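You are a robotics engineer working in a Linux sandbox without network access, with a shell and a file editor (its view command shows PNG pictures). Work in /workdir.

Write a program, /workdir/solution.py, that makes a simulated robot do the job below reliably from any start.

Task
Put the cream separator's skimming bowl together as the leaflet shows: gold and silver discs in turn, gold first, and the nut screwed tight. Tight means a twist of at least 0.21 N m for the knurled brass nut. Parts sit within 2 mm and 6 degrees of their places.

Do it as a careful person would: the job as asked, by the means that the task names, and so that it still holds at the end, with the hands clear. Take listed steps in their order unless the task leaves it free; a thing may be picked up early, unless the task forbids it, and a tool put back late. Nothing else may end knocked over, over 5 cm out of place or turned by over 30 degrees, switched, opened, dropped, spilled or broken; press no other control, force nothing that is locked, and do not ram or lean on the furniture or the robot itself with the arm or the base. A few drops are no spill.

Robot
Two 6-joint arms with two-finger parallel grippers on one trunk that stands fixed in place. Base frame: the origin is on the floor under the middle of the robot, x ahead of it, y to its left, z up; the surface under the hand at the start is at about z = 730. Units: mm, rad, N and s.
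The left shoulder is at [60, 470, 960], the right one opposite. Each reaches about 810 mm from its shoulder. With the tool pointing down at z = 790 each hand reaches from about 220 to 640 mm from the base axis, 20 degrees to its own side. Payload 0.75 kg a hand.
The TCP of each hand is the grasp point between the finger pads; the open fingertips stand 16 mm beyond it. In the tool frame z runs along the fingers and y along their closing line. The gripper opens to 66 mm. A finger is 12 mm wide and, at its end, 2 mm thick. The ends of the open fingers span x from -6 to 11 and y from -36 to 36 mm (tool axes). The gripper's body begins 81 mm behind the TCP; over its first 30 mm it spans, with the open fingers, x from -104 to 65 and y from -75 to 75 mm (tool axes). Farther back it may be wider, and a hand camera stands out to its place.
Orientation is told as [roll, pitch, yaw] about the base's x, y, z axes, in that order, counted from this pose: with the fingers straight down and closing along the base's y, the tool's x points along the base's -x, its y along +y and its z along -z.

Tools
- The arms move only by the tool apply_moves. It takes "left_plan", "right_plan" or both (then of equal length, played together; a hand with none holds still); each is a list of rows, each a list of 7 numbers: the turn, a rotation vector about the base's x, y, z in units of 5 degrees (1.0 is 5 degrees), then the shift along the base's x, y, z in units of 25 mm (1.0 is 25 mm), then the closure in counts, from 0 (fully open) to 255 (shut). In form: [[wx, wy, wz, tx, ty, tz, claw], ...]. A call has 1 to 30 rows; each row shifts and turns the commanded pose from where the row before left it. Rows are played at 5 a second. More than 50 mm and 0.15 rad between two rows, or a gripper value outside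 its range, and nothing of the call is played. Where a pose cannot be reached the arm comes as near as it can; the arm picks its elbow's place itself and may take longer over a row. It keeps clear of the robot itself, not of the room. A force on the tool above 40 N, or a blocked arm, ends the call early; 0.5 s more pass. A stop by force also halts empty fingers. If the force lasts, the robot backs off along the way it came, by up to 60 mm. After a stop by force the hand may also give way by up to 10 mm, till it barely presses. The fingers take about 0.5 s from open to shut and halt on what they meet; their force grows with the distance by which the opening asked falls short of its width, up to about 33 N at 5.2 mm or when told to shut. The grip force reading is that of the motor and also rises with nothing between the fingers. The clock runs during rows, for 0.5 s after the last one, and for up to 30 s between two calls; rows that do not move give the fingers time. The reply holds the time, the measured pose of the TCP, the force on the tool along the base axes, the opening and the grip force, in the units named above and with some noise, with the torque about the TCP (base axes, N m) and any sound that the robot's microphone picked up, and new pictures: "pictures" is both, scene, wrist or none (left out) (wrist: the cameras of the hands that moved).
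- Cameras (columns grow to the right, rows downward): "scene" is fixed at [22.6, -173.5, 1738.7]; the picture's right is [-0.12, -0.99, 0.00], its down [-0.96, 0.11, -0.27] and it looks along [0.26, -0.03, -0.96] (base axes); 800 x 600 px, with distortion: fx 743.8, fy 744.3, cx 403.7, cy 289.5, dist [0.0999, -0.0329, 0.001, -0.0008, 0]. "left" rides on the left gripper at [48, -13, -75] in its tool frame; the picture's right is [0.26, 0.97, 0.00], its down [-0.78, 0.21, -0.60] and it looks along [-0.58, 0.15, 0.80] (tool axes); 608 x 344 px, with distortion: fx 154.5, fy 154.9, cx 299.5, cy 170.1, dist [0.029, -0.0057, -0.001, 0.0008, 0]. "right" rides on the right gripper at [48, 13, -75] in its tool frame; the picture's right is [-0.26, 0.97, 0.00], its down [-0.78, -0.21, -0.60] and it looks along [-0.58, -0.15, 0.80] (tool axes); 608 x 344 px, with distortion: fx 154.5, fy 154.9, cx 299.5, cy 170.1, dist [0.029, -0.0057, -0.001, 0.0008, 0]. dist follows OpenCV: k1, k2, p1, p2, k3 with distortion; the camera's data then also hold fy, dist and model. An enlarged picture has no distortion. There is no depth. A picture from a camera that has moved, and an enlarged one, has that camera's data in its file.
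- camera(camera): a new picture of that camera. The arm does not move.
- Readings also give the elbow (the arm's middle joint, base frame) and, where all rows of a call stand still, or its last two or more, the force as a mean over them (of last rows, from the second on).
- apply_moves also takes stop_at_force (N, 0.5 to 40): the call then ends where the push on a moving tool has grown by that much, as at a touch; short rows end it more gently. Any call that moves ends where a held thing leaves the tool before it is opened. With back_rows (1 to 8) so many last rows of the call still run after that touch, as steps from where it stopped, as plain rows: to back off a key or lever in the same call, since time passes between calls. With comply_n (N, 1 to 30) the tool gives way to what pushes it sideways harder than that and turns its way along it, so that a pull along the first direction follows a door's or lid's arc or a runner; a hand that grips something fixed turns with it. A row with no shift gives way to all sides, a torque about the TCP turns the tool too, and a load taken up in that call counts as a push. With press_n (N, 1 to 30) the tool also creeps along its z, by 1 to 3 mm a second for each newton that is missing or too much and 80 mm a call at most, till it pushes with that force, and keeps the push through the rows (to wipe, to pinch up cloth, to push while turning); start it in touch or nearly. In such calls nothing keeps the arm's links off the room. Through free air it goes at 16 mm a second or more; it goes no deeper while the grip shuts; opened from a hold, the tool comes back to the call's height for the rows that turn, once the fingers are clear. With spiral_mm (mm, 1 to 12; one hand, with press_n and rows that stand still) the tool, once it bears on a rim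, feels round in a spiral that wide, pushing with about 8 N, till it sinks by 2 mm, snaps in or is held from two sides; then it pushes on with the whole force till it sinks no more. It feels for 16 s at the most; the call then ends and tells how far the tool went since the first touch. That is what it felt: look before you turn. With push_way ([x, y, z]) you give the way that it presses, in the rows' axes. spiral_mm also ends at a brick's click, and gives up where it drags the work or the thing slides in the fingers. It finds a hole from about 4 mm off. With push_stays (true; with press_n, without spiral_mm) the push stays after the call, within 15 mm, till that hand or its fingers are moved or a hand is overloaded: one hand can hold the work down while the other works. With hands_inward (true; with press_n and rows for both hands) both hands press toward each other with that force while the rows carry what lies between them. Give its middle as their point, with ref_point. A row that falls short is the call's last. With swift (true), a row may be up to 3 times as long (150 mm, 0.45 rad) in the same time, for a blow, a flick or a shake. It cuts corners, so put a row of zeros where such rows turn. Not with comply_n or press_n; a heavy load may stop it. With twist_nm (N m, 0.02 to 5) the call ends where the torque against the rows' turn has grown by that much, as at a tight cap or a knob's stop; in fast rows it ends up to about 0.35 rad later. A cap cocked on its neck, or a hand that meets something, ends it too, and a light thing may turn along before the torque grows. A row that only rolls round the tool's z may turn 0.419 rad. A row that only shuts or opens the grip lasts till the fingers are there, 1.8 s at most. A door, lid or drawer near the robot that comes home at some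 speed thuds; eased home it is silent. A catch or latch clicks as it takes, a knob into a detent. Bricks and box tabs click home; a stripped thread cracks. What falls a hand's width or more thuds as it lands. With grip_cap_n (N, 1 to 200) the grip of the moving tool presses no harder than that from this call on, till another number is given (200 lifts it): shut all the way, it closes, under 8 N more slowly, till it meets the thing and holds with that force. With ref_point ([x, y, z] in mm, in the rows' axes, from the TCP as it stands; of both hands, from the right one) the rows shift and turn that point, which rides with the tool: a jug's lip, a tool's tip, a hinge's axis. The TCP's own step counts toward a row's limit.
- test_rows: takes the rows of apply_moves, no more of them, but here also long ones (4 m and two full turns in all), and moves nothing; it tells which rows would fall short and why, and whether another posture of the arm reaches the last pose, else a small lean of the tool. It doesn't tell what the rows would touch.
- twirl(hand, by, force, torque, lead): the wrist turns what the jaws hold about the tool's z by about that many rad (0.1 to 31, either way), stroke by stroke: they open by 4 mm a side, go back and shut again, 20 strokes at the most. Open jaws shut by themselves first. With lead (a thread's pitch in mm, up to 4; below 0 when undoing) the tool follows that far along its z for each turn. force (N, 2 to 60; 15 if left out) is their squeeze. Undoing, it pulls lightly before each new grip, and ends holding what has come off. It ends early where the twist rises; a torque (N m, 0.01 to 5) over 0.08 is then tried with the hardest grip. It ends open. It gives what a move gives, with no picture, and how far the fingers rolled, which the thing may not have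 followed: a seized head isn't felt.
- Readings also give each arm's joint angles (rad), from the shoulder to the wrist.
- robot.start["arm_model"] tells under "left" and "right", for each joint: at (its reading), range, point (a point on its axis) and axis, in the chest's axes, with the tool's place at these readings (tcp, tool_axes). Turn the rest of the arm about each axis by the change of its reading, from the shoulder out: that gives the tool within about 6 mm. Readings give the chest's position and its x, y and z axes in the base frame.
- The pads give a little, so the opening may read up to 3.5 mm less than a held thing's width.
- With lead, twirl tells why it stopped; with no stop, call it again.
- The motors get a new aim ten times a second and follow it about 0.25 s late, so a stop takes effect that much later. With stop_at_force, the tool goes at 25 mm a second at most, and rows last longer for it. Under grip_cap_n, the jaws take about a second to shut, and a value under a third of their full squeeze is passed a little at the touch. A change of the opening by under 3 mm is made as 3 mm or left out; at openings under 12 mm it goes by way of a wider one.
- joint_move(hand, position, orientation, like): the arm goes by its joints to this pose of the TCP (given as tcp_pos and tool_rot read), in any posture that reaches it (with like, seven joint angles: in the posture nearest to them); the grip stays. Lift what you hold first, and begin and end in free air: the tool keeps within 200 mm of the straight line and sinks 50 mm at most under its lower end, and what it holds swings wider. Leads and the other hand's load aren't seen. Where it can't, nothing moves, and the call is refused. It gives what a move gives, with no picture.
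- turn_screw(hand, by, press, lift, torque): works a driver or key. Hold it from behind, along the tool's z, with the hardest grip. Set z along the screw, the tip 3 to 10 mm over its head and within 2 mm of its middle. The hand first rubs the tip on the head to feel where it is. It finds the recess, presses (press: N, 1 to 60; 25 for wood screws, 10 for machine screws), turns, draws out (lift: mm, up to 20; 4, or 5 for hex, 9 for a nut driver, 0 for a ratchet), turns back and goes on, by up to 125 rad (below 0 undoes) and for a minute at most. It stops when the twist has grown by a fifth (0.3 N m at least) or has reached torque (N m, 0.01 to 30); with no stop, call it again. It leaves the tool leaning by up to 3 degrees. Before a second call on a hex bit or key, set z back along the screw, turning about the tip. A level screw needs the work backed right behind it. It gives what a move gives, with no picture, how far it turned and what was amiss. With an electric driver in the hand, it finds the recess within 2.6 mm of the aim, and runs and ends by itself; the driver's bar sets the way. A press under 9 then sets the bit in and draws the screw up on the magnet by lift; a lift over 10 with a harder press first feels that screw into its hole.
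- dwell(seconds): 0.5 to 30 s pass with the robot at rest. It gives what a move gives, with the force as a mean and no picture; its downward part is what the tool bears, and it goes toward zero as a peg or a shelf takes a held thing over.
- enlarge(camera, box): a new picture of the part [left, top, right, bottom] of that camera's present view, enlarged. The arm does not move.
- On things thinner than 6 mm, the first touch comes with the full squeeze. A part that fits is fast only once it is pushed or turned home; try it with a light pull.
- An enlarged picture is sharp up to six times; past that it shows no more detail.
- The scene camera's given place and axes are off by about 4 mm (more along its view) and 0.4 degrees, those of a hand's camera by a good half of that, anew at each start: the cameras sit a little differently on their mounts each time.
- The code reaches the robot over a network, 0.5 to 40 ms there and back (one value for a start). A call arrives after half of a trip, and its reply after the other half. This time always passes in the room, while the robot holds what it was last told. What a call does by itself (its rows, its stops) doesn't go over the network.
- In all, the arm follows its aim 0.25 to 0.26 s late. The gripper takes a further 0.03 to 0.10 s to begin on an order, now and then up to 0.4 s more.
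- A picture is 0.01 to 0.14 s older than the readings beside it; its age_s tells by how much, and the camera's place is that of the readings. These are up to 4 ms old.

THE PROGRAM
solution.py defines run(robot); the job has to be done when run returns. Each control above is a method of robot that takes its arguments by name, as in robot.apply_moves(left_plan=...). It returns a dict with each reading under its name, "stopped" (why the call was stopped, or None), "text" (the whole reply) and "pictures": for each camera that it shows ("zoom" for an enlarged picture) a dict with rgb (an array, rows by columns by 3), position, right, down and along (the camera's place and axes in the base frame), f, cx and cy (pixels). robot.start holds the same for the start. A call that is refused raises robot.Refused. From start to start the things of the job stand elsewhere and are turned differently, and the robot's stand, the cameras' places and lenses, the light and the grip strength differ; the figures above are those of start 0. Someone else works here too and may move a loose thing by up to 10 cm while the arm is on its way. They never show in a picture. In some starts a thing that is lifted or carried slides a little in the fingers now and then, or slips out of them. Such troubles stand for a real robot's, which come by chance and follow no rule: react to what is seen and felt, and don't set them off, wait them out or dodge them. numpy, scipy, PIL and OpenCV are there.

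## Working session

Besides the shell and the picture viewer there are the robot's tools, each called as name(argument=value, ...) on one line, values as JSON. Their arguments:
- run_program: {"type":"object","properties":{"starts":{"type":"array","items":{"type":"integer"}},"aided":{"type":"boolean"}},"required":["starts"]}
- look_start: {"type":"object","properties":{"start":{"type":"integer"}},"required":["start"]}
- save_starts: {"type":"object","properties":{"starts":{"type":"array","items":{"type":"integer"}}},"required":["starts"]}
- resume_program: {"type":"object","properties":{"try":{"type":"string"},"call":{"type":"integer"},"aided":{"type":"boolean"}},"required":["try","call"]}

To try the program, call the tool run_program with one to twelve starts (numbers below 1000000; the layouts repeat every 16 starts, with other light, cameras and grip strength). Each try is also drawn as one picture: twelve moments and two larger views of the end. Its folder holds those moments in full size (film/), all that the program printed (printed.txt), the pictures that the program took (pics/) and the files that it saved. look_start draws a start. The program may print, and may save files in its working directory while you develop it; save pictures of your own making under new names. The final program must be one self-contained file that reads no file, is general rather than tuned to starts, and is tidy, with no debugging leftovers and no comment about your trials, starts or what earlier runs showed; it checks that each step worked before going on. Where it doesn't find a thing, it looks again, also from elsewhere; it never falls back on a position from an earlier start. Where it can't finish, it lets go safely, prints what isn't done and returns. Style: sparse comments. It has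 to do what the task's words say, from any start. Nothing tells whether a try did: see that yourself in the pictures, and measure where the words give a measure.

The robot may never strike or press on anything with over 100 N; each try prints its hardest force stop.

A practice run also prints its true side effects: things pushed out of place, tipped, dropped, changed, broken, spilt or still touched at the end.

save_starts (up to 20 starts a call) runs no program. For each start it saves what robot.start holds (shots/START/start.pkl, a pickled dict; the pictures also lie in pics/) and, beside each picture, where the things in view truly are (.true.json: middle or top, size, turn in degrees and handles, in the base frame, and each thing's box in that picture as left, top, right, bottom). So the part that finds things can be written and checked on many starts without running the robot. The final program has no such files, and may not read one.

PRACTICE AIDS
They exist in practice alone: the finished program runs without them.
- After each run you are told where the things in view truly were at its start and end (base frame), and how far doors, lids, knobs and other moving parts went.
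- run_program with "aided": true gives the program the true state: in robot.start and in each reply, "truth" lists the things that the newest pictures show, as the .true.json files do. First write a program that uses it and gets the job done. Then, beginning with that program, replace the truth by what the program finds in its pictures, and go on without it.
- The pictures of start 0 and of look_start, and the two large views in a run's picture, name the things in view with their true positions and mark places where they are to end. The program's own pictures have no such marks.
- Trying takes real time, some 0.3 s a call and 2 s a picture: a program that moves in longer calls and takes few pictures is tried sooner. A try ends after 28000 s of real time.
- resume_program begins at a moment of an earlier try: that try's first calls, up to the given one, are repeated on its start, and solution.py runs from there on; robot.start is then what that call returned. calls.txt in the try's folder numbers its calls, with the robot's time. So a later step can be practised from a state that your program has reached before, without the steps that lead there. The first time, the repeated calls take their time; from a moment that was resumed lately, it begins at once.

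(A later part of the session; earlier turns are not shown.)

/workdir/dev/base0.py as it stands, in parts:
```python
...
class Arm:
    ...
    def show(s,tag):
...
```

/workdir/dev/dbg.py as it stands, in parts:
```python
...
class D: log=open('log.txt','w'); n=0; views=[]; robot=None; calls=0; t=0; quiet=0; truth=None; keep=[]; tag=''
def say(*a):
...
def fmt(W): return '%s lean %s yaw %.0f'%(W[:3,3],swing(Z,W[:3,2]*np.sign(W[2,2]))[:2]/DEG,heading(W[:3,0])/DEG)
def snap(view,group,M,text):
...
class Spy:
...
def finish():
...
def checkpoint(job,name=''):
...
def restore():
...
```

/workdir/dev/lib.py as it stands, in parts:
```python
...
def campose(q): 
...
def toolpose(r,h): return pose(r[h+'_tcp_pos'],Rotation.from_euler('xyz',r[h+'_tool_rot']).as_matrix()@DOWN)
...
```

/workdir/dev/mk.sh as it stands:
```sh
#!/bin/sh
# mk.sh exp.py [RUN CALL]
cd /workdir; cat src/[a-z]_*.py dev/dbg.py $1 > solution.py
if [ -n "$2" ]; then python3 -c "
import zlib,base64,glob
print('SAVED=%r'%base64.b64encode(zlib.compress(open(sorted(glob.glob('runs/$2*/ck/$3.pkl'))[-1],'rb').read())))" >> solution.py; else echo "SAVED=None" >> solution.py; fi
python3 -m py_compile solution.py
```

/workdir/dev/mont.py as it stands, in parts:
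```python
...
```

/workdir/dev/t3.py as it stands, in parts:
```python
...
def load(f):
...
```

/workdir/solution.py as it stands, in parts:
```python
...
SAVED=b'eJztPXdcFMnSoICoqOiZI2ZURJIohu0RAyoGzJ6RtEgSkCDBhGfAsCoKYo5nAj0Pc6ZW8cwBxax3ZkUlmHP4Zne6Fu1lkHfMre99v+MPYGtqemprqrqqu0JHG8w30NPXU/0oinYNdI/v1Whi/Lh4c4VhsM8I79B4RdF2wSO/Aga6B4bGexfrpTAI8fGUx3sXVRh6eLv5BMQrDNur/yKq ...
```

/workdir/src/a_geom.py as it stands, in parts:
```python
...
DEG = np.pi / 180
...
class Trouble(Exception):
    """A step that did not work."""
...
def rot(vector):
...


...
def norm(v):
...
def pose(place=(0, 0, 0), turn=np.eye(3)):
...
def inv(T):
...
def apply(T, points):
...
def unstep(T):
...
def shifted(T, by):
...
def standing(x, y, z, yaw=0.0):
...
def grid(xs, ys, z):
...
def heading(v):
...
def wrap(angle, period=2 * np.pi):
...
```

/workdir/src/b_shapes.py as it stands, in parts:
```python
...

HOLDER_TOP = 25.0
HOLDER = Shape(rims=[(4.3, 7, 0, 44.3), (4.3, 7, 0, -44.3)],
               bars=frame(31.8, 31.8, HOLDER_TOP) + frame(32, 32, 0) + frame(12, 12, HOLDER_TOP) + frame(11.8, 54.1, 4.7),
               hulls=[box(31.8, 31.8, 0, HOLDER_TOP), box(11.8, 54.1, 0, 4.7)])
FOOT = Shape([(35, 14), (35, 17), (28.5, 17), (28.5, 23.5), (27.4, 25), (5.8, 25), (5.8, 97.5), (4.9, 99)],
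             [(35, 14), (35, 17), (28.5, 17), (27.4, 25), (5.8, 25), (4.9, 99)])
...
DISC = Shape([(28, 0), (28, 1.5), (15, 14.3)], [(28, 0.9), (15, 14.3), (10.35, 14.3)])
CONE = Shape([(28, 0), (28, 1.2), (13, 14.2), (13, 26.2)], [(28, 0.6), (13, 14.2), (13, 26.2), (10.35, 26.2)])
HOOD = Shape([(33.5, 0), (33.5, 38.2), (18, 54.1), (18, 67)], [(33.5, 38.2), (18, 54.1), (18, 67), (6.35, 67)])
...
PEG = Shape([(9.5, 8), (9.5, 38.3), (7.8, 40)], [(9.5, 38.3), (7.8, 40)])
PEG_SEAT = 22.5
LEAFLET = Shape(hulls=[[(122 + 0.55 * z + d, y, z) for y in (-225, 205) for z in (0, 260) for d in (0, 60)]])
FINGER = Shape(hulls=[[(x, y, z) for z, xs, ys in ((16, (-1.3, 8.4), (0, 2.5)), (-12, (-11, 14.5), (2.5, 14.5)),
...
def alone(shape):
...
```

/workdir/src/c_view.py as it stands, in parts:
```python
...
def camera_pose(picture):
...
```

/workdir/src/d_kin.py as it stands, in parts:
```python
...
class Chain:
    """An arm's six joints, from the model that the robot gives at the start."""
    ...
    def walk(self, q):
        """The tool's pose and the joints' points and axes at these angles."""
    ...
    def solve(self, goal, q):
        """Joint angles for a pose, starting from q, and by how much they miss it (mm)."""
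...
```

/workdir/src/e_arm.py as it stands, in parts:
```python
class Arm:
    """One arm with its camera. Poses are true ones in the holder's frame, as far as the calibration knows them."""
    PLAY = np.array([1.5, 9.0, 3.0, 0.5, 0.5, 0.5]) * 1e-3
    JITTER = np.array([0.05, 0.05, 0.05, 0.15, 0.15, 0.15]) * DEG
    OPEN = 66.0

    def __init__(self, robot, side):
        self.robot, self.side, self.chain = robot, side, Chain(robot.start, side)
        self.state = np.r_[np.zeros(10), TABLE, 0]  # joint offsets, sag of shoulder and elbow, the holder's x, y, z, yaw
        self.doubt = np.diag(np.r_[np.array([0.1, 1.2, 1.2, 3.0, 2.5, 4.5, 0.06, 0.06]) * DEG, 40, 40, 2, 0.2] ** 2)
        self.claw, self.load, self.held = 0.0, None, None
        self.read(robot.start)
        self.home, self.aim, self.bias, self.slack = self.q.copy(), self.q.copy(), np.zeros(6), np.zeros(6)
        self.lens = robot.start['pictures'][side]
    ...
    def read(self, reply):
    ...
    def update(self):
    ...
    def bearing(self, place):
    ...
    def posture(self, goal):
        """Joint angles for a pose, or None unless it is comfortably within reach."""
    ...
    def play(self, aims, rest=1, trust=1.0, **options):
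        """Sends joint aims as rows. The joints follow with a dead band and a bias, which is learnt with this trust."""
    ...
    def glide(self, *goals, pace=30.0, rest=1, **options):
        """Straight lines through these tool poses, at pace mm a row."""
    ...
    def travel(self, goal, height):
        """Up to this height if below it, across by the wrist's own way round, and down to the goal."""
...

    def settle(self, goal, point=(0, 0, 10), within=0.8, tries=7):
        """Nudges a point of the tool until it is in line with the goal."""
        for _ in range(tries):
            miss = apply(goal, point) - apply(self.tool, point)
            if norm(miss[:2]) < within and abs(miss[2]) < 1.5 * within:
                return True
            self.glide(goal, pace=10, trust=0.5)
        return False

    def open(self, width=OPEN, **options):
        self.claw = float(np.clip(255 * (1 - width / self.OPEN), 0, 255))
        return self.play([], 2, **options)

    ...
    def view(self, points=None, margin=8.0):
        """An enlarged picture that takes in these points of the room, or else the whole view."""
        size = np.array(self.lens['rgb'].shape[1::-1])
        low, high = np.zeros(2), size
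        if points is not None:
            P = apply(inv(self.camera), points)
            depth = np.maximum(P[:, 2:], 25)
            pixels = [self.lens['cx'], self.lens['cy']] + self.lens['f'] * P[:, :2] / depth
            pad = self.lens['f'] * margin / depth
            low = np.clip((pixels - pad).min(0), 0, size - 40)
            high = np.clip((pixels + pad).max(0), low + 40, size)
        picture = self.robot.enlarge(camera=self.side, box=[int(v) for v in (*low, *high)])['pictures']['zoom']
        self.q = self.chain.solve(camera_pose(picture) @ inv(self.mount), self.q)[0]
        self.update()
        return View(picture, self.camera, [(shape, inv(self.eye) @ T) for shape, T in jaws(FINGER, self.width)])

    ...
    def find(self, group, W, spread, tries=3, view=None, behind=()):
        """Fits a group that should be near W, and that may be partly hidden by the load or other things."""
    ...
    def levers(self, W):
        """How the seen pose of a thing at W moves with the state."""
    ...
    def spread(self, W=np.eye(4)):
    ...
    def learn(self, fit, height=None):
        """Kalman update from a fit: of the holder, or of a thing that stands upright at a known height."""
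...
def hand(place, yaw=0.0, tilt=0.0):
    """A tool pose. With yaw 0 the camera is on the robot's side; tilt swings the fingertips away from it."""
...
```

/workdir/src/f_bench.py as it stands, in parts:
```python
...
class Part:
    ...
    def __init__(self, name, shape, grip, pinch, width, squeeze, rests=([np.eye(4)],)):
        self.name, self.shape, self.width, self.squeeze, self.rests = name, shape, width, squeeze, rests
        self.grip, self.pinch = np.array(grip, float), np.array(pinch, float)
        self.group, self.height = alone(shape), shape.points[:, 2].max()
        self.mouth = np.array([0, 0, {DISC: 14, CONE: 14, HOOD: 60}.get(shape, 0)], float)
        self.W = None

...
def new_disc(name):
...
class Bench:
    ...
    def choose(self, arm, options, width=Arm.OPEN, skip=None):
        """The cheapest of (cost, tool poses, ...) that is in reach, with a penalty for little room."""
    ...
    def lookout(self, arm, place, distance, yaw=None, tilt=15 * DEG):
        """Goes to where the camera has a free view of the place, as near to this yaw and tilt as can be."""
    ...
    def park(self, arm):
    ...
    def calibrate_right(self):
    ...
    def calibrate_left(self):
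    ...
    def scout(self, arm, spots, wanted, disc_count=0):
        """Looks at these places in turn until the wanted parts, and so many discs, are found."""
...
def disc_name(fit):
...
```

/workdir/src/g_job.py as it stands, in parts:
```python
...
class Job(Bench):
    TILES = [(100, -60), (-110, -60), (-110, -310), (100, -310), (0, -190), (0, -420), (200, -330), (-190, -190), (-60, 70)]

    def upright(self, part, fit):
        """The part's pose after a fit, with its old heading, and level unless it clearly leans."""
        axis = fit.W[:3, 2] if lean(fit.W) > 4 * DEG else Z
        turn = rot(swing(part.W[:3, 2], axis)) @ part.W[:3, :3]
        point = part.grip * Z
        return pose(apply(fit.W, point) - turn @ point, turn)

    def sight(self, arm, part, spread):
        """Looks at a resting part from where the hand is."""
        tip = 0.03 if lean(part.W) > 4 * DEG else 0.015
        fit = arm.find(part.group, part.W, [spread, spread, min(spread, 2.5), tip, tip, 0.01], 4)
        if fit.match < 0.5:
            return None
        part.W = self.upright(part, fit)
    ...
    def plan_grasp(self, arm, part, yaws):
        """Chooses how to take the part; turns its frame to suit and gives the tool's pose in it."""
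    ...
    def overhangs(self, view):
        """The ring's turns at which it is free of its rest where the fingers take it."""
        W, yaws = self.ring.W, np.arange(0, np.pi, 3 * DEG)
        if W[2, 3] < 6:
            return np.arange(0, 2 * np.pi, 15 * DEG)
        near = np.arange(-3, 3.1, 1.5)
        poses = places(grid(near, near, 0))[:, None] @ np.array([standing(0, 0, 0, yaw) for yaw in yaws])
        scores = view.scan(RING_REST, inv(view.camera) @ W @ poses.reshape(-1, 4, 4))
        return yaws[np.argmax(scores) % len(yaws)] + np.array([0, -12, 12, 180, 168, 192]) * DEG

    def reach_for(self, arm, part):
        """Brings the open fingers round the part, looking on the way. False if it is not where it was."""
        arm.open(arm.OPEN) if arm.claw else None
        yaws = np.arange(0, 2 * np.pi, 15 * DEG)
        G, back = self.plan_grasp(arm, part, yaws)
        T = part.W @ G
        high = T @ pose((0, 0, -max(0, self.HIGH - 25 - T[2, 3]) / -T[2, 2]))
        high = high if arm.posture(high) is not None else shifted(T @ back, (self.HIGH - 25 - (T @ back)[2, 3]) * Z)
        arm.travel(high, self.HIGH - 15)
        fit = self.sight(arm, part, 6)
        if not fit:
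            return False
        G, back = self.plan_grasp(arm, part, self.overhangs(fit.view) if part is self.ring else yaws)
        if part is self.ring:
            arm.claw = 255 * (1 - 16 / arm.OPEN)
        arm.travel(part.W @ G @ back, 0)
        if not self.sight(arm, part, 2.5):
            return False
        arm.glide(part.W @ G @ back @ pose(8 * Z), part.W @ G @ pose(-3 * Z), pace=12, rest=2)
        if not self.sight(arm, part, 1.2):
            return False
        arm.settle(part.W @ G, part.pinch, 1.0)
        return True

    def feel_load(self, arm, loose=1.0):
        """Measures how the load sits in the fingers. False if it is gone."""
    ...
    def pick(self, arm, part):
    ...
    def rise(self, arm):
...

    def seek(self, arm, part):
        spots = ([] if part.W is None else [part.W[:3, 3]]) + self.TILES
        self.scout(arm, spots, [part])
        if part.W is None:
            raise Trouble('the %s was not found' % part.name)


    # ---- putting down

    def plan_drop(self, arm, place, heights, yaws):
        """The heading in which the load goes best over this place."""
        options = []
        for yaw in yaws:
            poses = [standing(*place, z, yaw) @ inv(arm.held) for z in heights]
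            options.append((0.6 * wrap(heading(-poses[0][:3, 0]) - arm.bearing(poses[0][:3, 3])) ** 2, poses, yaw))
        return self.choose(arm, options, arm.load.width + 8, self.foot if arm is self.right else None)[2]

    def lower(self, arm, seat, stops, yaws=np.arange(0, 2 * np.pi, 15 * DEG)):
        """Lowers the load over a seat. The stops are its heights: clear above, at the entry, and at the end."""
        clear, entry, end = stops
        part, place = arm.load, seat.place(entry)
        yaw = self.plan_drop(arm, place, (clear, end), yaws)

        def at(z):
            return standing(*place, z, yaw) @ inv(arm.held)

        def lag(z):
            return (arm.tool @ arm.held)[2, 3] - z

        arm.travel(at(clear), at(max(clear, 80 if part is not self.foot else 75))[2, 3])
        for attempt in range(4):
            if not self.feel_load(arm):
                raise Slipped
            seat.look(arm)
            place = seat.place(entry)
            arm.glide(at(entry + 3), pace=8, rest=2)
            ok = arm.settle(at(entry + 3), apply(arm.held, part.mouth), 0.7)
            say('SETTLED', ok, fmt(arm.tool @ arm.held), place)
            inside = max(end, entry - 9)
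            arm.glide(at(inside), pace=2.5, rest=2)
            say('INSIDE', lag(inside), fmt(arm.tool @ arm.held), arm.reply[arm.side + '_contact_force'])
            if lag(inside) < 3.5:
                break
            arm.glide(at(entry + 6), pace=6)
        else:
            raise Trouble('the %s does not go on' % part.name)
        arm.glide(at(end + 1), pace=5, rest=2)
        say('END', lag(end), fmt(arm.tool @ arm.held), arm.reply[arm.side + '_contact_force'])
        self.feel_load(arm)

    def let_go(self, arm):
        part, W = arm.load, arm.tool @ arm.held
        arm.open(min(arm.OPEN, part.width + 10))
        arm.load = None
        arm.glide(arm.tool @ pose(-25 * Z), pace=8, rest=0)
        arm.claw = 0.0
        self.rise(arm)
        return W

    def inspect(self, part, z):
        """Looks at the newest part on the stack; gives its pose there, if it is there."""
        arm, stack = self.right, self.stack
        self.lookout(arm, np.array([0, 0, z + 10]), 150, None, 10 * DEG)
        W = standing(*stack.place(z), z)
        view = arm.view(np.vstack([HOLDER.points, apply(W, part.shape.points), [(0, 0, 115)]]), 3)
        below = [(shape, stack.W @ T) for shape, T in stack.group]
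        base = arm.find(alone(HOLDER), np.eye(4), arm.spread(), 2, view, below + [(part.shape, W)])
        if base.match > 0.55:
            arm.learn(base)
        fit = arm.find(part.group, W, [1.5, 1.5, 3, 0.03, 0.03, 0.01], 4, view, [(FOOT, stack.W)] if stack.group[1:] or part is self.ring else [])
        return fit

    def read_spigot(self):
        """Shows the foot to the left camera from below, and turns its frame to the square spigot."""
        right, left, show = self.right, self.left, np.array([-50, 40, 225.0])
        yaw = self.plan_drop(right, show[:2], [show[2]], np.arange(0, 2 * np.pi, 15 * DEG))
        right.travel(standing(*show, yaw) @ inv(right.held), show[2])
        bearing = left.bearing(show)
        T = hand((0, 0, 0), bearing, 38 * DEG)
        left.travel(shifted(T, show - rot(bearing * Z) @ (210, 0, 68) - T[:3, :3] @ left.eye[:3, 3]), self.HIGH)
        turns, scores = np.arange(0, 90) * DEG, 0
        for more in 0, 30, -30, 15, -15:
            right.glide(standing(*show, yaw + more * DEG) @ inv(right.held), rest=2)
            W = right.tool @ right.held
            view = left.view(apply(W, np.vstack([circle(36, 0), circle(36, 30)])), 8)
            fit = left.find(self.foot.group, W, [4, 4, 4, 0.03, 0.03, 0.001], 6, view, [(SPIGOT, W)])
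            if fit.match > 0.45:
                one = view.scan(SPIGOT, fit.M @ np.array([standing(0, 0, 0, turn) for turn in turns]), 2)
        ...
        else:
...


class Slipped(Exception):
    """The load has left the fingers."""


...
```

```bash
cd /workdir; cat runs/018*/printed.txt | cut -c1-200; cat runs/018*/log.txt | cut -c1-230
```

```text
  74  163 held 10.90 read-pic [-0.02  0.75 -0.05 -2.53  1.24  0.21] joints-pic [ 0.14  0.42 -0.78 -0.99  1.06  0.91]
  76  164 held 10.90 read-pic [ 0.06  0.62 -0.04 -2.51  1.58  0.27] joints-pic [ 0.13  0.32 -0.67 -0.97  1.4   0.97]
  79  169 held 10.90 read-pic [ 0.14  0.48 -0.28 -1.65  3.11 -0.25] joints-pic [-0.22  0.5  -0.76 -1.79  1.05  0.95]
  81  170 held 10.90 read-pic [ 0.1   0.48 -0.31 -1.53  2.62 -0.36] joints-pic [-0.39  0.44 -0.98 -1.68  0.55  0.84]
  84  174 down 10.90 read-pic [ 0.33  0.73 -0.09 -1.74  1.76  0.08] joints-pic [ 0.32  0.79 -0.26 -2.37  2.39  0.69]
  87  176 30 29.70 read-pic [ 0.12  0.91 -0.33 -1.82  1.99 -0.12] joints-pic [ 0.23  0.72 -0.7  -1.32  2.43 -1.12]
  89  177 30 29.70 read-pic [ 0.19  0.88 -0.24 -2.77  2.67  1.71] joints-pic [ 0.2   0.73 -0.71 -1.24  2.12 -1.29]
  92  180 66 65.70 read-pic [ 0.19  0.76 -0.2  -1.29  1.96 -0.44] joints-pic [ 0.29  0.82 -0.12 -2.06  2.78  0.16]
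  94  181 66 65.70 read-pic [ 0.19  0.77 -0.2  -1.38  1.92 -0.51] joints-pic [ 0.29  0.83 -0.22 -2.15  2.75  2.09]
  97  184 up 65.70 read-pic [ 0.08  0.53 -0.32 -1.81  1.44  0.76] joints-pic [ 0.46  0.72 -0.26 -2.99  3.71  0.38]
 100  186 shut 0.00 read-pic [ 0.15  0.82 -0.13 -2.81  1.52 -0.13] joints-pic [-0.02  0.67 -0.4  -1.59  1.84  0.51]
 103  189 20 20.10 read-pic [-0.14  0.65 -0.15 -2.18  2.74  0.71] joints-pic [ 0.05  0.72 -0.56 -1.88  1.43  0.25]
 106  191 45 44.90 read-pic [-0.19  0.53 -0.21 -1.17  2.16  0.31] joints-pic [-0.33  0.59 -0.71 -1.24  0.57 -1.02]
```

```bash
cd /workdir; cat >> dev/lib.py <<'E'
def loadck(run,call):
    class Up(pickle.Unpickler):
        def persistent_load(s,k): return None if k in('robot','none','rgb') else globals()[k]
    return Up(open(sorted(glob.glob('/workdir/runs/%s*/ck/%d.pkl'%(run,call)))[-1],'rb')).load()[0]
E
cat > dev/t16.py <<'E'
import sys; sys.path.insert(0,'dev')
from lib import *
np.set_printoptions(precision=3)
b=loadck('016',72); a=b.right
st=pickle.load(open('shots/0/start.pkl','rb')); M0=inv(toolpose(st,'right'))@campose(st['pictures']['right'])
print(a.mount[:3,3],M0[:3,3],unstep(a.mount@inv(M0))*[1,1,1,1e3,1e3,1e3],a.eye[:3,3]); print({k:v for k,v in a.lens.items() if k!='rgb'})
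print(st['right_tcp_pos'],st['right_tool_rot'],st['pictures']['right']['position'])
c=Chain(st,'right'); q,m=c.solve(toolpose(st,'right'),np.array(st['right_joint angles'])[c.used]); print(m,unstep(inv(c.walk(q)[0])@toolpose(st,'right')))
E
python3 dev/t16.py; ls runs/018*/pics | head -4; cat runs/018*/pics/*zoom.json | head -c 400
```

```text
[ 47.142  12.912 -74.965] [ 47.142  12.911 -74.966] [-0.     0.     0.    -0.    -0.001  0.   ] [ 47.135  14.055 -77.696]
{'position': array([ 372.2, -398.9, 1044.7]), 'right': array([ 0.259,  0.966, -0.002]), 'down': array([ 0.782, -0.209,  0.587]), 'along': array([ 0.566, -0.154, -0.81 ]), 'f': 154.5, 'cx': 299.5, 'cy': 170.1, 'fy': 154.9, 'dist': array([ 0.029, -0.006, -0.001,  0.001,  0.   ]), 'model': 'radial', 'age_s': 0.133}
[418.4, -412.1, 969.2] [-0.002, 0.012, -0.003] [ 372.2 -398.9 1044.7]
0.0005308421978553002 [-0.  0.  0. -0. -0.  0.]
097_zoom.json
097_zoom.png
099_zoom.json
099_zoom.png
{"position": [330.0, -156.1, 1085.6], "right": [-0.7989, 0.6012, 0.0156], "down": [0.496, 0.644, 0.5825], "along": [0.3401, 0.4731, -0.8127], "f": 153.6, "cx": 300.1, "cy": 169.3, "age_s": 0.128}{"position": [329.9, -156.1, 1085.7], "right": [-0.7989, 0.6011, 0.0157], "down": [0.4959, 0.6438, 0.5827], "along": [0.3402, 0.4734, -0.8125], "f": 153.6, "cx": 300.1, "cy": 169.3, "age_s": 0.111}{"positi
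```

```bash
cd /workdir
python3 - <<'E'
def sub(f,a,b,n=1):
    s=open(f).read(); assert a in s,(f,a); open(f,'w').write(s.replace(a,b) if n==0 else s.replace(a,b,n))
sub('src/e_arm.py','''        self.q = self.chain.solve(camera_pose(picture) @ inv(self.mount), self.q)[0]
        self.update()
''','')
sub('src/e_arm.py','''    def open(self, width=OPEN, **options):''','''    def descend(self, *goals):
        """Goes down in short steps and averages the bias on the way."""
        for k, goal in enumerate(goals):
            self.glide(goal, pace=max(3, norm(goal[:3, 3] - self.tool[:3, 3]) / 4), trust=1 / (k + 1))

    def twirl(self, **options):
        self.read(self.robot.twirl(hand=self.side, **options))
        self.aim, self.slack = self.q + self.bias, np.zeros(6)
        return self.reply

    def open(self, width=OPEN, **options):''')
sub('src/f_bench.py','''        self.mouth = np.array([0, 0, {DISC: 14, CONE: 14, HOOD: 60}.get(shape, 0)], float)
''','''        self.mouth = {DISC: 14, CONE: 14, HOOD: 55}.get(shape, 0)
''')
s=open('src/g_job.py').read()
i=s.index('\n    # ---- putting down'); j=s.index('    def read_spigot'); k=s.index('class Slipped')
spigot=s[j:k].rstrip()+'\n'
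open('src/g_job.py','w').write(s[:i].rstrip()+'\n')
open('src/h_job.py','w').write('''
    # ---- putting down

    def plan_drop(self, arm, place, heights, yaws):
        """The heading in which the load goes best over this place."""
        options = []
        for yaw in yaws:
            poses = [standing(*place, z, yaw) @ inv(arm.held) for z in heights]
            options.append((0.6 * wrap(heading(-poses[0][:3, 0]) - arm.bearing(poses[0][:3, 3])) ** 2, poses, yaw))
        return self.choose(arm, options, arm.load.width + 8, self.foot if arm is self.right else None)[2]

    def lower(self, arm, seat, neck, end, yaws=TURNS):
        """Threads the load onto a seat whose tight part begins at the height neck, and lowers it to the height end."""
        part, place = arm.load, seat.W[:2, 3]
        clear, entry = seat.top + 14, neck - part.mouth
        yaw = self.plan_drop(arm, place, (clear, end), yaws)

        def at(z):
            upright = standing(*place, z, yaw)
            return upright @ inv(arm.held)

        def lag(z):
            return (arm.tool @ arm.held)[2, 3] - z

        arm.travel(at(clear), at(max(clear, self.CARRY))[2, 3])
        for attempt in range(9):
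            if not self.feel_load(arm):
                raise Slipped
            seat.look(arm)
            place = seat.W[:2, 3] + min(attempt // 2, 2) * 0.6 * np.array([np.cos(2.4 * attempt), np.sin(2.4 * attempt)])
            arm.descend(*(at(max(z, end)) for z in np.linspace(min(clear - 3, entry + 20), entry + 3, 4)))
            say('HOVER', part.name, fmt(arm.tool @ arm.held), place)
            inside = max(end, entry - 6)
            arm.glide(at(inside), pace=1.5, trust=0)
            say('INSIDE', lag(inside), fmt(arm.tool @ arm.held), arm.reply[arm.side + '_contact_force'])
            if lag(inside) < 3.5:
                break
            arm.glide(at(clear), pace=5, trust=0)
        else:
            raise Trouble('the %s does not go on' % part.name)
        if end < inside:
            arm.glide(at(end), pace=4, trust=0)
        say('END', lag(end), fmt(arm.tool @ arm.held), arm.reply[arm.side + '_contact_force'])

    def let_go(self, arm):
        arm.open(min(arm.OPEN, arm.load.width + 12))
        arm.load = None
        back = arm.tool @ pose(-20 * Z)
        arm.glide(back, pace=7, rest=0, trust=0)
        arm.claw = 0.0
        self.rise(arm)

    def seated(self, part, level):
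        """Looks whether the part sits on the stack at this level, and if so adds it to the stack."""
        arm, stack = self.right, self.stack
        W = standing(*stack.W[:2, 3], level)
        below = [(shape, stack.W @ T) for shape, T in stack.group if shape is not HOLDER]
        view = arm.view(np.vstack([HOLDER.points, apply(W, part.shape.points), [(0, 0, SPINDLE_TOP)]]), 3)
        base = arm.find(alone(HOLDER), np.eye(4), arm.spread(), 2, view, below + [(part.shape, W)])
        if base.match > 0.55:
            arm.learn(base)
        fit = arm.find(part.group, W, [1.2, 1.2, 2.5, 0.03, 0.03, 0.01], 4, view, below[:1])
        say('SEATED', part.name, level, fit.match, fmt(fit.W))
        if part is self.foot:
            stack = self.stack = Seat([], standing(*fit.W[:2, 3], 0), SPINDLE_TOP)
            part.W = shifted(stack.W, level * Z)
        stack.group = stack.group + [(part.shape, pose(level * Z))]
        return True

'''+spigot+'''
    # ---- the steps

    def survey(self):
        self.park(self.left)
        self.calibrate_right()
        self.scout(self.right, self.TILES, self.loose)
        say(*[p.name + ' ' + str(p.W is not None and p.W[:3, 3].round()) for p in self.loose])
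        self.park(self.right)
        self.calibrate_left()
        for fit in self.scout(self.left, self.BOARD, [], 9):
            self.discs.append(new_disc(disc_name(fit)))
            self.discs[-1].W = fit.W
        say(*[p.name[0] + str(p.W[:3, 3].round()) for p in self.discs])
        self.park(self.left)

    def add(self, part, neck, level, gap=0.0):
        """Puts a part on the stack; the fingers let go of it this gap above its level."""
        arm = self.right
        for _ in range(4):
            self.pick(arm, part)
            if part is self.foot:
                self.read_spigot()
            self.lower(arm, self.stack, neck, level + gap, TURNS[::6] if part is self.foot else TURNS)
            self.let_go(arm)
            if self.seated(part, level):
                return
        raise Trouble('the %s does not sit right' % part.name)

    def effort(self, arm, W):
        """How far the hand has to tilt to take a disc at W; infinite if that is too far."""
        for tilt in np.array([0, 10, 18, 25] if arm is self.right else [0, 10, 18, 25, 32, 38]) * DEG:
            T = hand(W[:3, 3] + 12 * Z, arm.bearing(W[:3, 3]), tilt)
            if arm.posture(T) is not None and arm.posture(shifted(T, 70 * Z)) is not None:
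                return tilt
        return np.inf

    def relay(self, name):
        """The left hand moves far discs to free pegs, those of this kind first."""
        far = [disc for disc in self.discs if self.effort(self.right, disc.W) == np.inf]
        self.park(self.right)
        for disc in sorted(far, key=lambda disc: disc.name != name):
            costs = [self.effort(self.left, W) + self.effort(self.right, W) for W in self.pegs]
            if min(costs, default=np.inf) == np.inf:
                break
            W = self.pegs.pop(int(np.argmin(costs)))
            self.pick(self.left, disc)
            self.lower(self.left, Seat(alone(PEG), standing(*W[:2, 3], 0), PEG_TOP), PEG_TOP, PEG_SEAT + 1)
            self.let_go(self.left)
            disc.W = W
        self.park(self.left)

    def next_disc(self, name):
        for _ in range(2):
            near = [disc for disc in self.discs if disc.name == name and self.effort(self.right, disc.W) < np.inf]
            if near:
                return min(near, key=lambda disc: self.effort(self.left, disc.W) + self.effort(self.right, disc.W)
                           if self.effort(self.left, disc.W) < np.inf else 9)
            self.relay(name)
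        raise Trouble('no %s is within reach' % name)

    def add_disc(self, name, level):
        disc = self.next_disc(name)
        self.pegs.append(disc.W)
        self.add(disc, TUBE_TOP, level, 4)
        self.discs.remove(disc)

    def steps(self):
        steps = [('finding the parts', self.survey),
                 ('foot', lambda: self.add(self.foot, HOLDER_TOP, FOOT_SEAT)),
                 ('ring', lambda: self.add(self.ring, BOSS_TOP, RING_SEAT, 9.5)),
                 ('feed tube', lambda: self.add(self.tube, SPINDLE_TOP, BOSS_TOP))]
        for k in range(9):
            name, level = ('gold disc', 'silver disc')[k % 2], BOSS_TOP + (k + 1) * DISC_PITCH
            steps.append(('%s %d' % (name, k // 2 + 1), lambda name=name, level=level: self.add_disc(name, level)))
        return steps + [('top cone', lambda: self.add(self.cone, TUBE_TOP, BOSS_TOP + 10 * DISC_PITCH)),
                        ('hood', lambda: self.add(self.hood, SPINDLE_TOP, HOOD_SEAT))]


class Slipped(Exception):
    """The load has left the fingers."""


class Seat:
    """Something upright that parts are put on."""

    def __init__(self, group, W, top):
        self.group, self.W, self.top = group, W, top

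    def look(self, arm, spread=1.5):
        fit = arm.find(self.group, self.W, [spread, spread, 1.0, 0.005, 0.005, 0.005], 3)
        if fit.match > 0.45:
            self.W = shifted(self.W, (fit.W[:3, 3] - self.W[:3, 3]) * [1, 1, 0])
        return fit.match > 0.45
''')
sub('src/g_job.py','''(-60, 70)]
''','''(-60, 70)]
    BOARD = [(-40, 200), (-40, 110), (-40, 290)]
    CARRY = 80.0

    def __init__(self, robot):
        super().__init__(robot)
        self.stack = Seat(alone(HOLDER), np.eye(4), HOLDER_TOP + 5)
''')
sub('src/g_job.py','''        yaws = np.arange(0, 2 * np.pi, 15 * DEG)
        G, back = self.plan_grasp(arm, part, yaws)''','''        G, back = self.plan_grasp(arm, part, TURNS)''')
sub('src/g_job.py','if part is self.ring else yaws)','if part is self.ring else TURNS)')
sub('src/g_job.py','return np.arange(0, 2 * np.pi, 15 * DEG)','return TURNS')
sub('src/h_job.py','[show[2]], np.arange(0, 2 * np.pi, 15 * DEG))','[show[2]], TURNS)')
sub('src/a_geom.py','DOWN = ','TURNS = np.arange(24) * 15 * DEG\nDOWN = ')
sub('src/b_shapes.py','HOLDER_TOP = 25.0\n','''# Heights above the bench.
HOLDER_TOP, FOOT_SEAT, RING_SEAT, HOOD_SEAT, BOSS_TOP, TUBE_TOP, SPINDLE_TOP = 25.0, 13.0, 30.0, 34.0, 38.0, 93.0, 112.0
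PEG_SEAT, PEG_TOP, DISC_PITCH = 22.5, 40.0, 3.0

''')
sub('src/b_shapes.py','PEG_SEAT = 22.5\n','')
E
cat > dev/x4.py <<'E'
def run(robot):
    robot=Spy(robot)
    try:
        if SAVED: b=restore()
        else: b=Job(robot); b.done=0
        for name,action in b.steps()[b.done:STOP]:
            say('STEP',name); action(); b.done+=1; checkpoint(b,name)
        extra(b)
    except Trouble as e: say('TROUBLE',e); print(e)
    except Exception: traceback.print_exc()
    finish()
STOP=7
def extra(b):
    a=b.right; W=b.pegs[0]
    b.lookout(a,W[:3,3],140); snap(a.view(W[:3,3]+grid([-30,30],[-50,50],0)),None,None,'pegs')
E
dev/mk.sh dev/x4.py
```

```text
(no output)
```

run_program(starts=[0])

```text
start 0: the program ran to its end; ended at 251 s after 148 calls; force stops 0; side effects: sb foot is still touched; picture: runs/019_start0/film.png
truly, at the start (base frame, mm): bowl foot with spindle middle [239.0, -201.0, 779.0], turned -111.0 degrees; red sealing ring middle [358.0, -277.0, 744.0], turned -52.0 degrees; feed tube middle [569.0, -455.0, 757.0], turned -35.0 degrees; gold cone disc middle [363.0, 22.0, 760.0], turned -95.0 degrees; silver cone disc middle [269.0, -57.0, 760.0], turned -95.0 degrees; gold cone disc middle [283.0, 116.0, 760.0], turned -95.0 degrees; silver cone disc middle [449.0, 15.0, 760.0], turned -95.0 degrees; gold cone disc middle [356.0, -64.0, 760.0], turned -95.0 degrees; silver cone disc middle [370.0, 109.0, 760.0], turned -95.0 degrees; gold cone disc middle [442.0, -71.0, 760.0], turned -95.0 degrees; silver cone disc middle [276.0, 29.0, 760.0], turned -95.0 degrees; gold cone disc middle [456.0, 102.0, 760.0], turned -95.0 degrees; white top cone middle [275.0, -384.0, 743.0], turned -110.0 degrees; bowl hood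 middle [410.0, -541.0, 763.0], turned -90.0 degrees; knurled brass nut middle [337.0, -497.0, 737.0], turned 161.0 degrees; square socket rest middle [455.0, -295.0, 740.0], turned -90.0 degrees
truly, at the end (base frame, mm): bowl foot with spindle middle [405.0, -159.0, 818.0], turned -90.0 degrees; red sealing ring middle [358.0, -277.0, 744.0], turned -52.0 degrees; feed tube middle [569.0, -455.0, 757.0], turned -35.0 degrees; gold cone disc middle [363.0, 22.0, 760.0], turned -95.0 degrees; silver cone disc middle [269.0, -57.0, 760.0], turned -95.0 degrees; gold cone disc middle [283.0, 116.0, 760.0], turned -95.0 degrees; silver cone disc middle [449.0, 15.0, 760.0], turned -95.0 degrees; gold cone disc middle [356.0, -64.0, 760.0], turned -95.0 degrees; silver cone disc middle [370.0, 109.0, 760.0], turned -95.0 degrees; gold cone disc middle [442.0, -71.0, 760.0], turned -95.0 degrees; silver cone disc middle [276.0, 29.0, 760.0], turned -95.0 degrees; gold cone disc middle [456.0, 102.0, 760.0], turned -95.0 degrees; white top cone middle [275.0, -384.0, 743.0], turned -110.0 degrees; bowl hood middle [410.0, -541.0, 763.0], turned -90.0 degrees; knurled brass nut middle [337.0, -497.0, 737.0], turned 161.0 degrees; pegged seal rest middle [358.0, -277.0, 739.0], turned -52.0 degrees
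the foot does not go on
```

```bash
cd /workdir; cat > dev/l.sh <<'E'
#!/bin/sh
# l.sh RUN [from-pattern] : concise log
for d in /workdir/runs/$1*; do cut -c1-200 $d/printed.txt; awk -v pat="${2:-STEP foot}" '$0~pat{p=1} p' $d/log.txt | grep -v -e CHECKPOINT -e "${3:-  v[0-9]}" | cut -c1-${4:-170}; done
E
chmod +x dev/l.sh; dev/l.sh 019
```

```text
the foot does not go on
  53  128 STEP foot
  64  142 GRIP foot 10.90 32.80
  66  144 HELD [ 3.6  0.1 57.7] lean [-0.2 -0.1] yaw 180
  70  154 SPIGOT 9 0.66 9.00 0.66 0.49
  72  156 SPIGOT 11 0.69 10.00 1.34 0.99
  74  159 SPIGOT 9 0.67 9.00 2.01 1.31
  82  174 HOVER foot [ 1.   0.9 28.5] lean [ 0.1 -0.2] yaw 90 [-0.1 -0.5]
  83  176 INSIDE 5.60 [ 1.4  0.2 24.6] lean [ 0.1 -0.3] yaw 90 [-5.0, -4.1, 16.6]
  90  182 HOVER foot [ 0.8  0.9 32.8] lean [ 0.5 -0.3] yaw 90 [-0.  -0.6]
  91  185 INSIDE 7.61 [ 2.6  2.2 26.6] lean [ 0.7 -0.9] yaw 90 [-3.5, -4.0, 8.0]
  98  192 HOVER foot [ 1.3 -0.4 29.9] lean [ 0.6 -0. ] yaw 90 [ 0.1 -1. ]
  99  194 INSIDE 10.11 [ 1.6  1.2 29.1] lean [ 0.7 -0.3] yaw 90 [-7.3, -5.1, 16.7]
 106  201 HOVER foot [ 2.3  1.3 33.6] lean [ 0.3 -0.7] yaw 90 [0.3 0. ]
 107  204 INSIDE 7.47 [ 2.   1.6 26.5] lean [ 0.6 -0.6] yaw 90 [-2.2, -2.2, 10.8]
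 114  210 HOVER foot [-1.3 -0.3 31.6] lean [ 0.3 -0.2] yaw 90 [-1.3 -0.5]
 115  213 INSIDE 6.81 [ 0.1  1.1 25.8] lean [ 0.4 -0.3] yaw 90 [-2.2, -2.9, 7.2]
 122  220 HOVER foot [ 1.9 -1.3 29.9] lean [ 0.1 -0.3] yaw 90 [ 0.8 -1.4]
 123  222 INSIDE 5.57 [ 0.6 -0.3 24.6] lean [ 0.  -0.2] yaw 90 [-4.1, -2.9, 10.0]
 130  228 HOVER foot [ 0.3  2.2 27.9] lean [0. 0.] yaw 90 [-0.3  0.9]
 131  230 INSIDE 6.64 [ 1.8  1.4 25.6] lean [ 0.1 -0. ] yaw 90 [-2.2, -3.5, 13.7]
 138  237 HOVER foot [ 2.2  0.4 33.9] lean [ 0.8 -0.8] yaw 90 [-0.6 -1.8]
 139  240 INSIDE 5.92 [ 1.   0.2 24.9] lean [ 0.6 -0.7] yaw 90 [-1.8, -1.2, 6.6]
 146  247 HOVER foot [ 2.9  2.7 28.2] lean [ 0.7 -0.2] yaw 90 [ 1.1 -0. ]
 147  249 INSIDE 7.68 [ 2.9  2.9 26.7] lean [ 0.6 -0.3] yaw 90 [-5.1, -4.9, 14.8]
 148  251 TROUBLE the foot does not go on
```

```bash
cd /workdir; cat > dev/x3.py <<'E'
def run(robot):
    robot=Spy(robot)
    try:
        b=restore(); a=b.right; D.quiet=1
        yaw=np.pi/2; place=np.zeros(2)
        R=rot(-a.bearing(np.zeros(3))*Z)
        at=lambda z: standing(*place,z,yaw)@inv(a.held)
        err=lambda z: R@((a.tool@a.held)[:3,3]-[*place,z])
        a.travel(at(90),at(95)[2,3]); a.PLAY=np.array([1.5,11,5,.5,.5,.5])*1e-3
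        def ik(T): return a.chain.solve(inv(a.base)@T,a.angles)[0]
        def steer(zs,gain,rest,rows):
            a.glide(at(zs[0]),pace=4); E=[err(zs[0])]
            for z0,z in zip(zs,zs[1:]):
                dq=ik(at(z))-ik(at(z0)); W=a.tool@a.held
                J=a.levers(W)[:3,[1,3,4]]; fb=np.linalg.solve(J,[*place,z0]-W[:3,3])*gain
                dq[[1,3,4]]+=fb
                a.play([a.aim+dq*k/rows for k in range(1,rows+1)],rest); E.append(err(z))
            return E
        def plain(zs,trusts):
            E=[]
            for z,t in zip(zs,trusts): a.glide(at(z),pace=3,trust=t); E.append(err(z))
            return E
        zs=(66,61,57,53,49)
        for name,f in [('A',lambda:plain(zs,(1,.7,.5,.5,.5))),('B.6',lambda:steer(zs,.6,1,2)),('B1',lambda:steer(zs,1,1,2)),('B.6slow',lambda:steer(zs,.6,2,4)),('B.6one',lambda:steer(zs,.6,1,1))]:
            EE=[]
            for n in range(12):
                a.glide(at(78),pace=8,trust=0); EE.append(f()); D.keep.append((name,EE[-1]))
            EE=np.array(EE); np.set_printoptions(precision=2)
            say(name,'mean',*EE.mean(0)); say(name,'sd  ',*EE.std(0))
    except Trouble as e: say('TROUBLE',e); print(e)
    except Exception: traceback.print_exc()
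    finish()
E
sed -i 's/if SAVED: b=restore()/if SAVED: b=restore()/' dev/x4.py
python3 - <<'E'
s=open('/workdir/dev/x3.py').read(); open('/workdir/dev/x3.py','w').write(s)
E
dev/mk.sh dev/x3.py 016 72
```

```text
(no output)
```

resume_program(try="016_start0", call=72)

```text
start 0: the program ran to its end; ended at 612 s after 361 calls; force stops 0; side effects: sb foot is still touched; picture: runs/020_start0/film.png
truly, at the start (base frame, mm): bowl foot with spindle middle [239.0, -201.0, 779.0], turned -111.0 degrees; red sealing ring middle [358.0, -277.0, 744.0], turned -52.0 degrees; feed tube middle [569.0, -455.0, 757.0], turned -35.0 degrees; gold cone disc middle [363.0, 22.0, 760.0], turned -95.0 degrees; silver cone disc middle [269.0, -57.0, 760.0], turned -95.0 degrees; gold cone disc middle [283.0, 116.0, 760.0], turned -95.0 degrees; silver cone disc middle [449.0, 15.0, 760.0], turned -95.0 degrees; gold cone disc middle [356.0, -64.0, 760.0], turned -95.0 degrees; silver cone disc middle [370.0, 109.0, 760.0], turned -95.0 degrees; gold cone disc middle [442.0, -71.0, 760.0], turned -95.0 degrees; silver cone disc middle [276.0, 29.0, 760.0], turned -95.0 degrees; gold cone disc middle [456.0, 102.0, 760.0], turned -95.0 degrees; white top cone middle [275.0, -384.0, 743.0], turned -110.0 degrees; bowl hood middle [410.0, -541.0, 763.0], turned -90.0 degrees; knurled brass nut middle [337.0, -497.0, 737.0], turned 161.0 degrees; square socket rest middle [455.0, -295.0, 740.0], turned -90.0 degrees
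truly, at the end (base frame, mm): bowl foot with spindle middle [405.0, -159.0, 822.0], turned -91.0 degrees; red sealing ring middle [358.0, -277.0, 744.0], turned -52.0 degrees; feed tube middle [569.0, -455.0, 757.0], turned -35.0 degrees; gold cone disc middle [363.0, 22.0, 760.0], turned -95.0 degrees; silver cone disc middle [269.0, -57.0, 760.0], turned -95.0 degrees; gold cone disc middle [283.0, 116.0, 760.0], turned -95.0 degrees; silver cone disc middle [449.0, 15.0, 760.0], turned -95.0 degrees; gold cone disc middle [356.0, -64.0, 760.0], turned -95.0 degrees; silver cone disc middle [370.0, 109.0, 760.0], turned -95.0 degrees; gold cone disc middle [442.0, -71.0, 760.0], turned -95.0 degrees; silver cone disc middle [276.0, 29.0, 760.0], turned -95.0 degrees; gold cone disc middle [456.0, 102.0, 760.0], turned -95.0 degrees; white top cone middle [275.0, -384.0, 743.0], turned -110.0 degrees; bowl hood middle [410.0, -541.0, 763.0], turned -90.0 degrees; knurled brass nut middle [337.0, -497.0, 737.0], turned 161.0 degrees; pegged seal rest middle [358.0, -277.0, 739.0], turned -52.0 degrees
```

```bash
cd /workdir; dev/l.sh 020 .
```

```text
 145  246 A mean [-1.43 -0.08 -1.77] [-1.34 -0.01 -2.28] [-1.19 -0.04 -2.07] [-1.34 -0.06 -1.99] [-1.39 -0.   -1.97]
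 145  246 A sd   [1.07 0.47 1.  ] [0.88 0.31 0.58] [0.92 0.53 0.73] [0.89 0.55 0.7 ] [0.54 0.58 0.69]
 217  334 B.6 mean [-2.42 -0.03 -3.06] [-0.75 -0.02 -1.61] [-0.31  0.02 -0.44] [-0.2   0.09 -0.08] [0.07 0.06 0.27]
 217  334 B.6 sd   [1.48 0.65 0.86] [0.96 0.51 0.91] [0.89 0.3  0.83] [0.44 0.33 0.93] [0.45 0.38 0.67]
 289  421 B1 mean [-2.59 -0.13 -3.16] [-0.07  0.07 -0.76] [ 0.06 -0.08  0.45] [0.06 0.09 0.17] [-0.2   0.04  0.21]
 289  421 B1 sd   [1.48 0.71 0.71] [0.67 0.4  0.51] [0.46 0.38 0.76] [0.66 0.31 0.81] [0.49 0.28 0.62]
 361  536 B.6slow mean [-2.59  0.01 -3.15] [-1.29  0.03 -2.1 ] [-0.27 -0.02 -0.15] [-0.12 -0.08  0.19] [0.13 0.02 0.35]
 361  536 B.6slow sd   [1.74 0.31 1.58] [1.35 0.2  2.15] [1.03 0.22 1.43] [0.49 0.34 0.49] [0.47 0.18 0.67]
 433  612 B.6one mean [-2.91 -0.36 -4.65] [-1.57  0.   -2.06] [-0.11  0.01 -0.45] [-0.12  0.12  0.18] [0.25 0.03 0.36]
 433  612 B.6one sd   [1.02 0.53 0.98] [0.97 0.38 1.65] [0.91 0.35 1.74] [0.22 0.43 0.74] [0.35 0.41 0.37]
```

```bash
cd /workdir
python3 - <<'E'
def sub(f,a,b,n=1):
    s=open(f).read(); assert a in s,(f,a); open(f,'w').write(s.replace(a,b) if n==0 else s.replace(a,b,n))
s=open('src/e_arm.py').read()
i=s.index('    def settle('); j=s.index('    def twirl(')
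s=s[:i]+'''    def steer(self, start, goal, point, gain=0.6, pace=3.0, trust=1.0):
        """Goes on from one aim to the next. A miss of the tool's point is made up mostly by the wrist, which has no play."""
        before, after = (self.chain.solve(inv(self.base) @ T, self.angles)[0] for T in (start, goal))
        here = apply(self.tool, point)
        J = self.levers(pose(here))[:3, :6]
        fix = self.EAGER * (J.T @ np.linalg.solve(J * self.EAGER @ J.T + 500 * np.eye(3), apply(start, point) - here))
        change, count = after - before + gain * fix, int(norm(goal[:3, 3] - start[:3, 3]) / pace) + 1
        return self.play([self.aim + change * (k + 1) / count for k in range(count)], trust=trust)

'''+s[j:]
s=s.replace("    OPEN = 66.0\n","    EAGER = np.array([0.05, 1.0, 0.05, 1.0, 1.0, 0.0])\n    OPEN = 66.0\n")
open('src/e_arm.py','w').write(s)
sub('src/h_job.py','''        clear, entry = seat.top + 14, neck - part.mouth
''','''        entry = neck - part.mouth
        clear = max(seat.top + 12, entry + 28)
''')
sub('src/h_job.py','''            upright = standing(*place, z, yaw)
            return upright @ inv(arm.held)''','''            return standing(*place, z, yaw) @ inv(arm.held)''')
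sub('src/h_job.py','''            arm.descend(*(at(max(z, end)) for z in np.linspace(min(clear - 3, entry + 20), entry + 3, 4)))
''','''            mouth, stops = apply(arm.held, part.mouth * Z), np.interp([0, 0.45, 0.78, 1], [0, 1], [clear - 12, max(entry, end) + 3])
            arm.glide(at(stops[0]), pace=4)
            for high, low, gain in zip(stops, stops[1:], (1, 0.8, 0.6)):
                arm.steer(at(high), at(low), mouth, gain, 5)
''')
sub('src/h_job.py','''            arm.glide(at(inside), pace=1.5, trust=0)
''','''            arm.steer(at(stops[-1]), at(inside), mouth, pace=2, trust=0)
''')
sub('src/h_job.py','''            arm.glide(at(end), pace=4, trust=0)''','''            arm.steer(at(inside), at(end), mouth, 0.5, 5, trust=0)''')
sub('src/g_job.py','HOLDER_TOP + 5','HOLDER_TOP')
sub('src/g_job.py','''        arm.glide(part.W @ G @ back @ pose(8 * Z), part.W @ G @ pose(-3 * Z), pace=12, rest=2)
        if not self.sight(arm, part, 1.2):
            return False
        arm.settle(part.W @ G, part.pinch, 1.0)
        return True
''','''        near, nearer = G @ pose(-11 * Z), G @ pose(-4 * Z)
        arm.glide(part.W @ G @ back @ pose(8 * Z), part.W @ near, pace=12, rest=2)
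        if not self.sight(arm, part, 1.2):
            return False
        arm.steer(part.W @ near, part.W @ nearer, part.pinch, 1)
        arm.steer(part.W @ nearer, part.W @ G, part.pinch)
        say('AT', part.name, apply(inv(arm.tool), apply(part.W, part.grip * [1, np.sign(G[1, 3]) or 1, 1])) - part.pinch)
        return True
''')
E
dev/mk.sh dev/x4.py 019 53; ls runs/019*/ck
```

```text
53.pkl
```

resume_program(try="019_start0", call=53)

```text
start 0: the program ran to its end; ended at 388 s after 190 calls; force stops 0; side effects: none; picture: runs/021_start0/film.png
truly, at the start (base frame, mm): bowl foot with spindle middle [239.0, -201.0, 779.0], turned -111.0 degrees; red sealing ring middle [358.0, -277.0, 744.0], turned -52.0 degrees; feed tube middle [569.0, -455.0, 757.0], turned -35.0 degrees; gold cone disc middle [363.0, 22.0, 760.0], turned -95.0 degrees; silver cone disc middle [269.0, -57.0, 760.0], turned -95.0 degrees; gold cone disc middle [283.0, 116.0, 760.0], turned -95.0 degrees; silver cone disc middle [449.0, 15.0, 760.0], turned -95.0 degrees; gold cone disc middle [356.0, -64.0, 760.0], turned -95.0 degrees; silver cone disc middle [370.0, 109.0, 760.0], turned -95.0 degrees; gold cone disc middle [442.0, -71.0, 760.0], turned -95.0 degrees; silver cone disc middle [276.0, 29.0, 760.0], turned -95.0 degrees; gold cone disc middle [456.0, 102.0, 760.0], turned -95.0 degrees; white top cone middle [275.0, -384.0, 743.0], turned -110.0 degrees; bowl hood middle [410.0, -541.0, 763.0], turned -90.0 degrees; knurled brass nut middle [337.0, -497.0, 737.0], turned 161.0 degrees; square socket rest middle [455.0, -295.0, 740.0], turned -90.0 degrees
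truly, at the end (base frame, mm): bowl foot with spindle middle [405.0, -160.0, 793.0], turned -90.0 degrees; red sealing ring middle [405.0, -159.0, 763.0], turned 30.0 degrees; gold cone disc middle [405.0, -159.0, 779.0], turned -111.0 degrees; silver cone disc middle [405.0, -159.0, 782.0], turned -110.0 degrees; gold cone disc middle [283.0, 116.0, 760.0], turned -95.0 degrees; silver cone disc middle [449.0, 15.0, 760.0], turned -95.0 degrees; gold cone disc middle [405.0, -159.0, 785.0], turned -110.0 degrees; silver cone disc middle [370.0, 109.0, 760.0], turned -95.0 degrees; gold cone disc middle [442.0, -71.0, 760.0], turned -95.0 degrees; silver cone disc middle [276.0, 29.0, 760.0], turned -95.0 degrees; gold cone disc middle [456.0, 102.0, 760.0], turned -95.0 degrees; bowl hood middle [410.0, -541.0, 763.0], turned -90.0 degrees; knurled brass nut middle [337.0, -497.0, 737.0], turned 161.0 degrees; pegged draining board middle [363.0, 22.0, 750.0], turned -95.0 degrees; short end board middle [405.0, 395.0, 769.0], turned -90.0 degrees; short end board middle [405.0, 335.0, 769.0], turned -90.0 degrees
```

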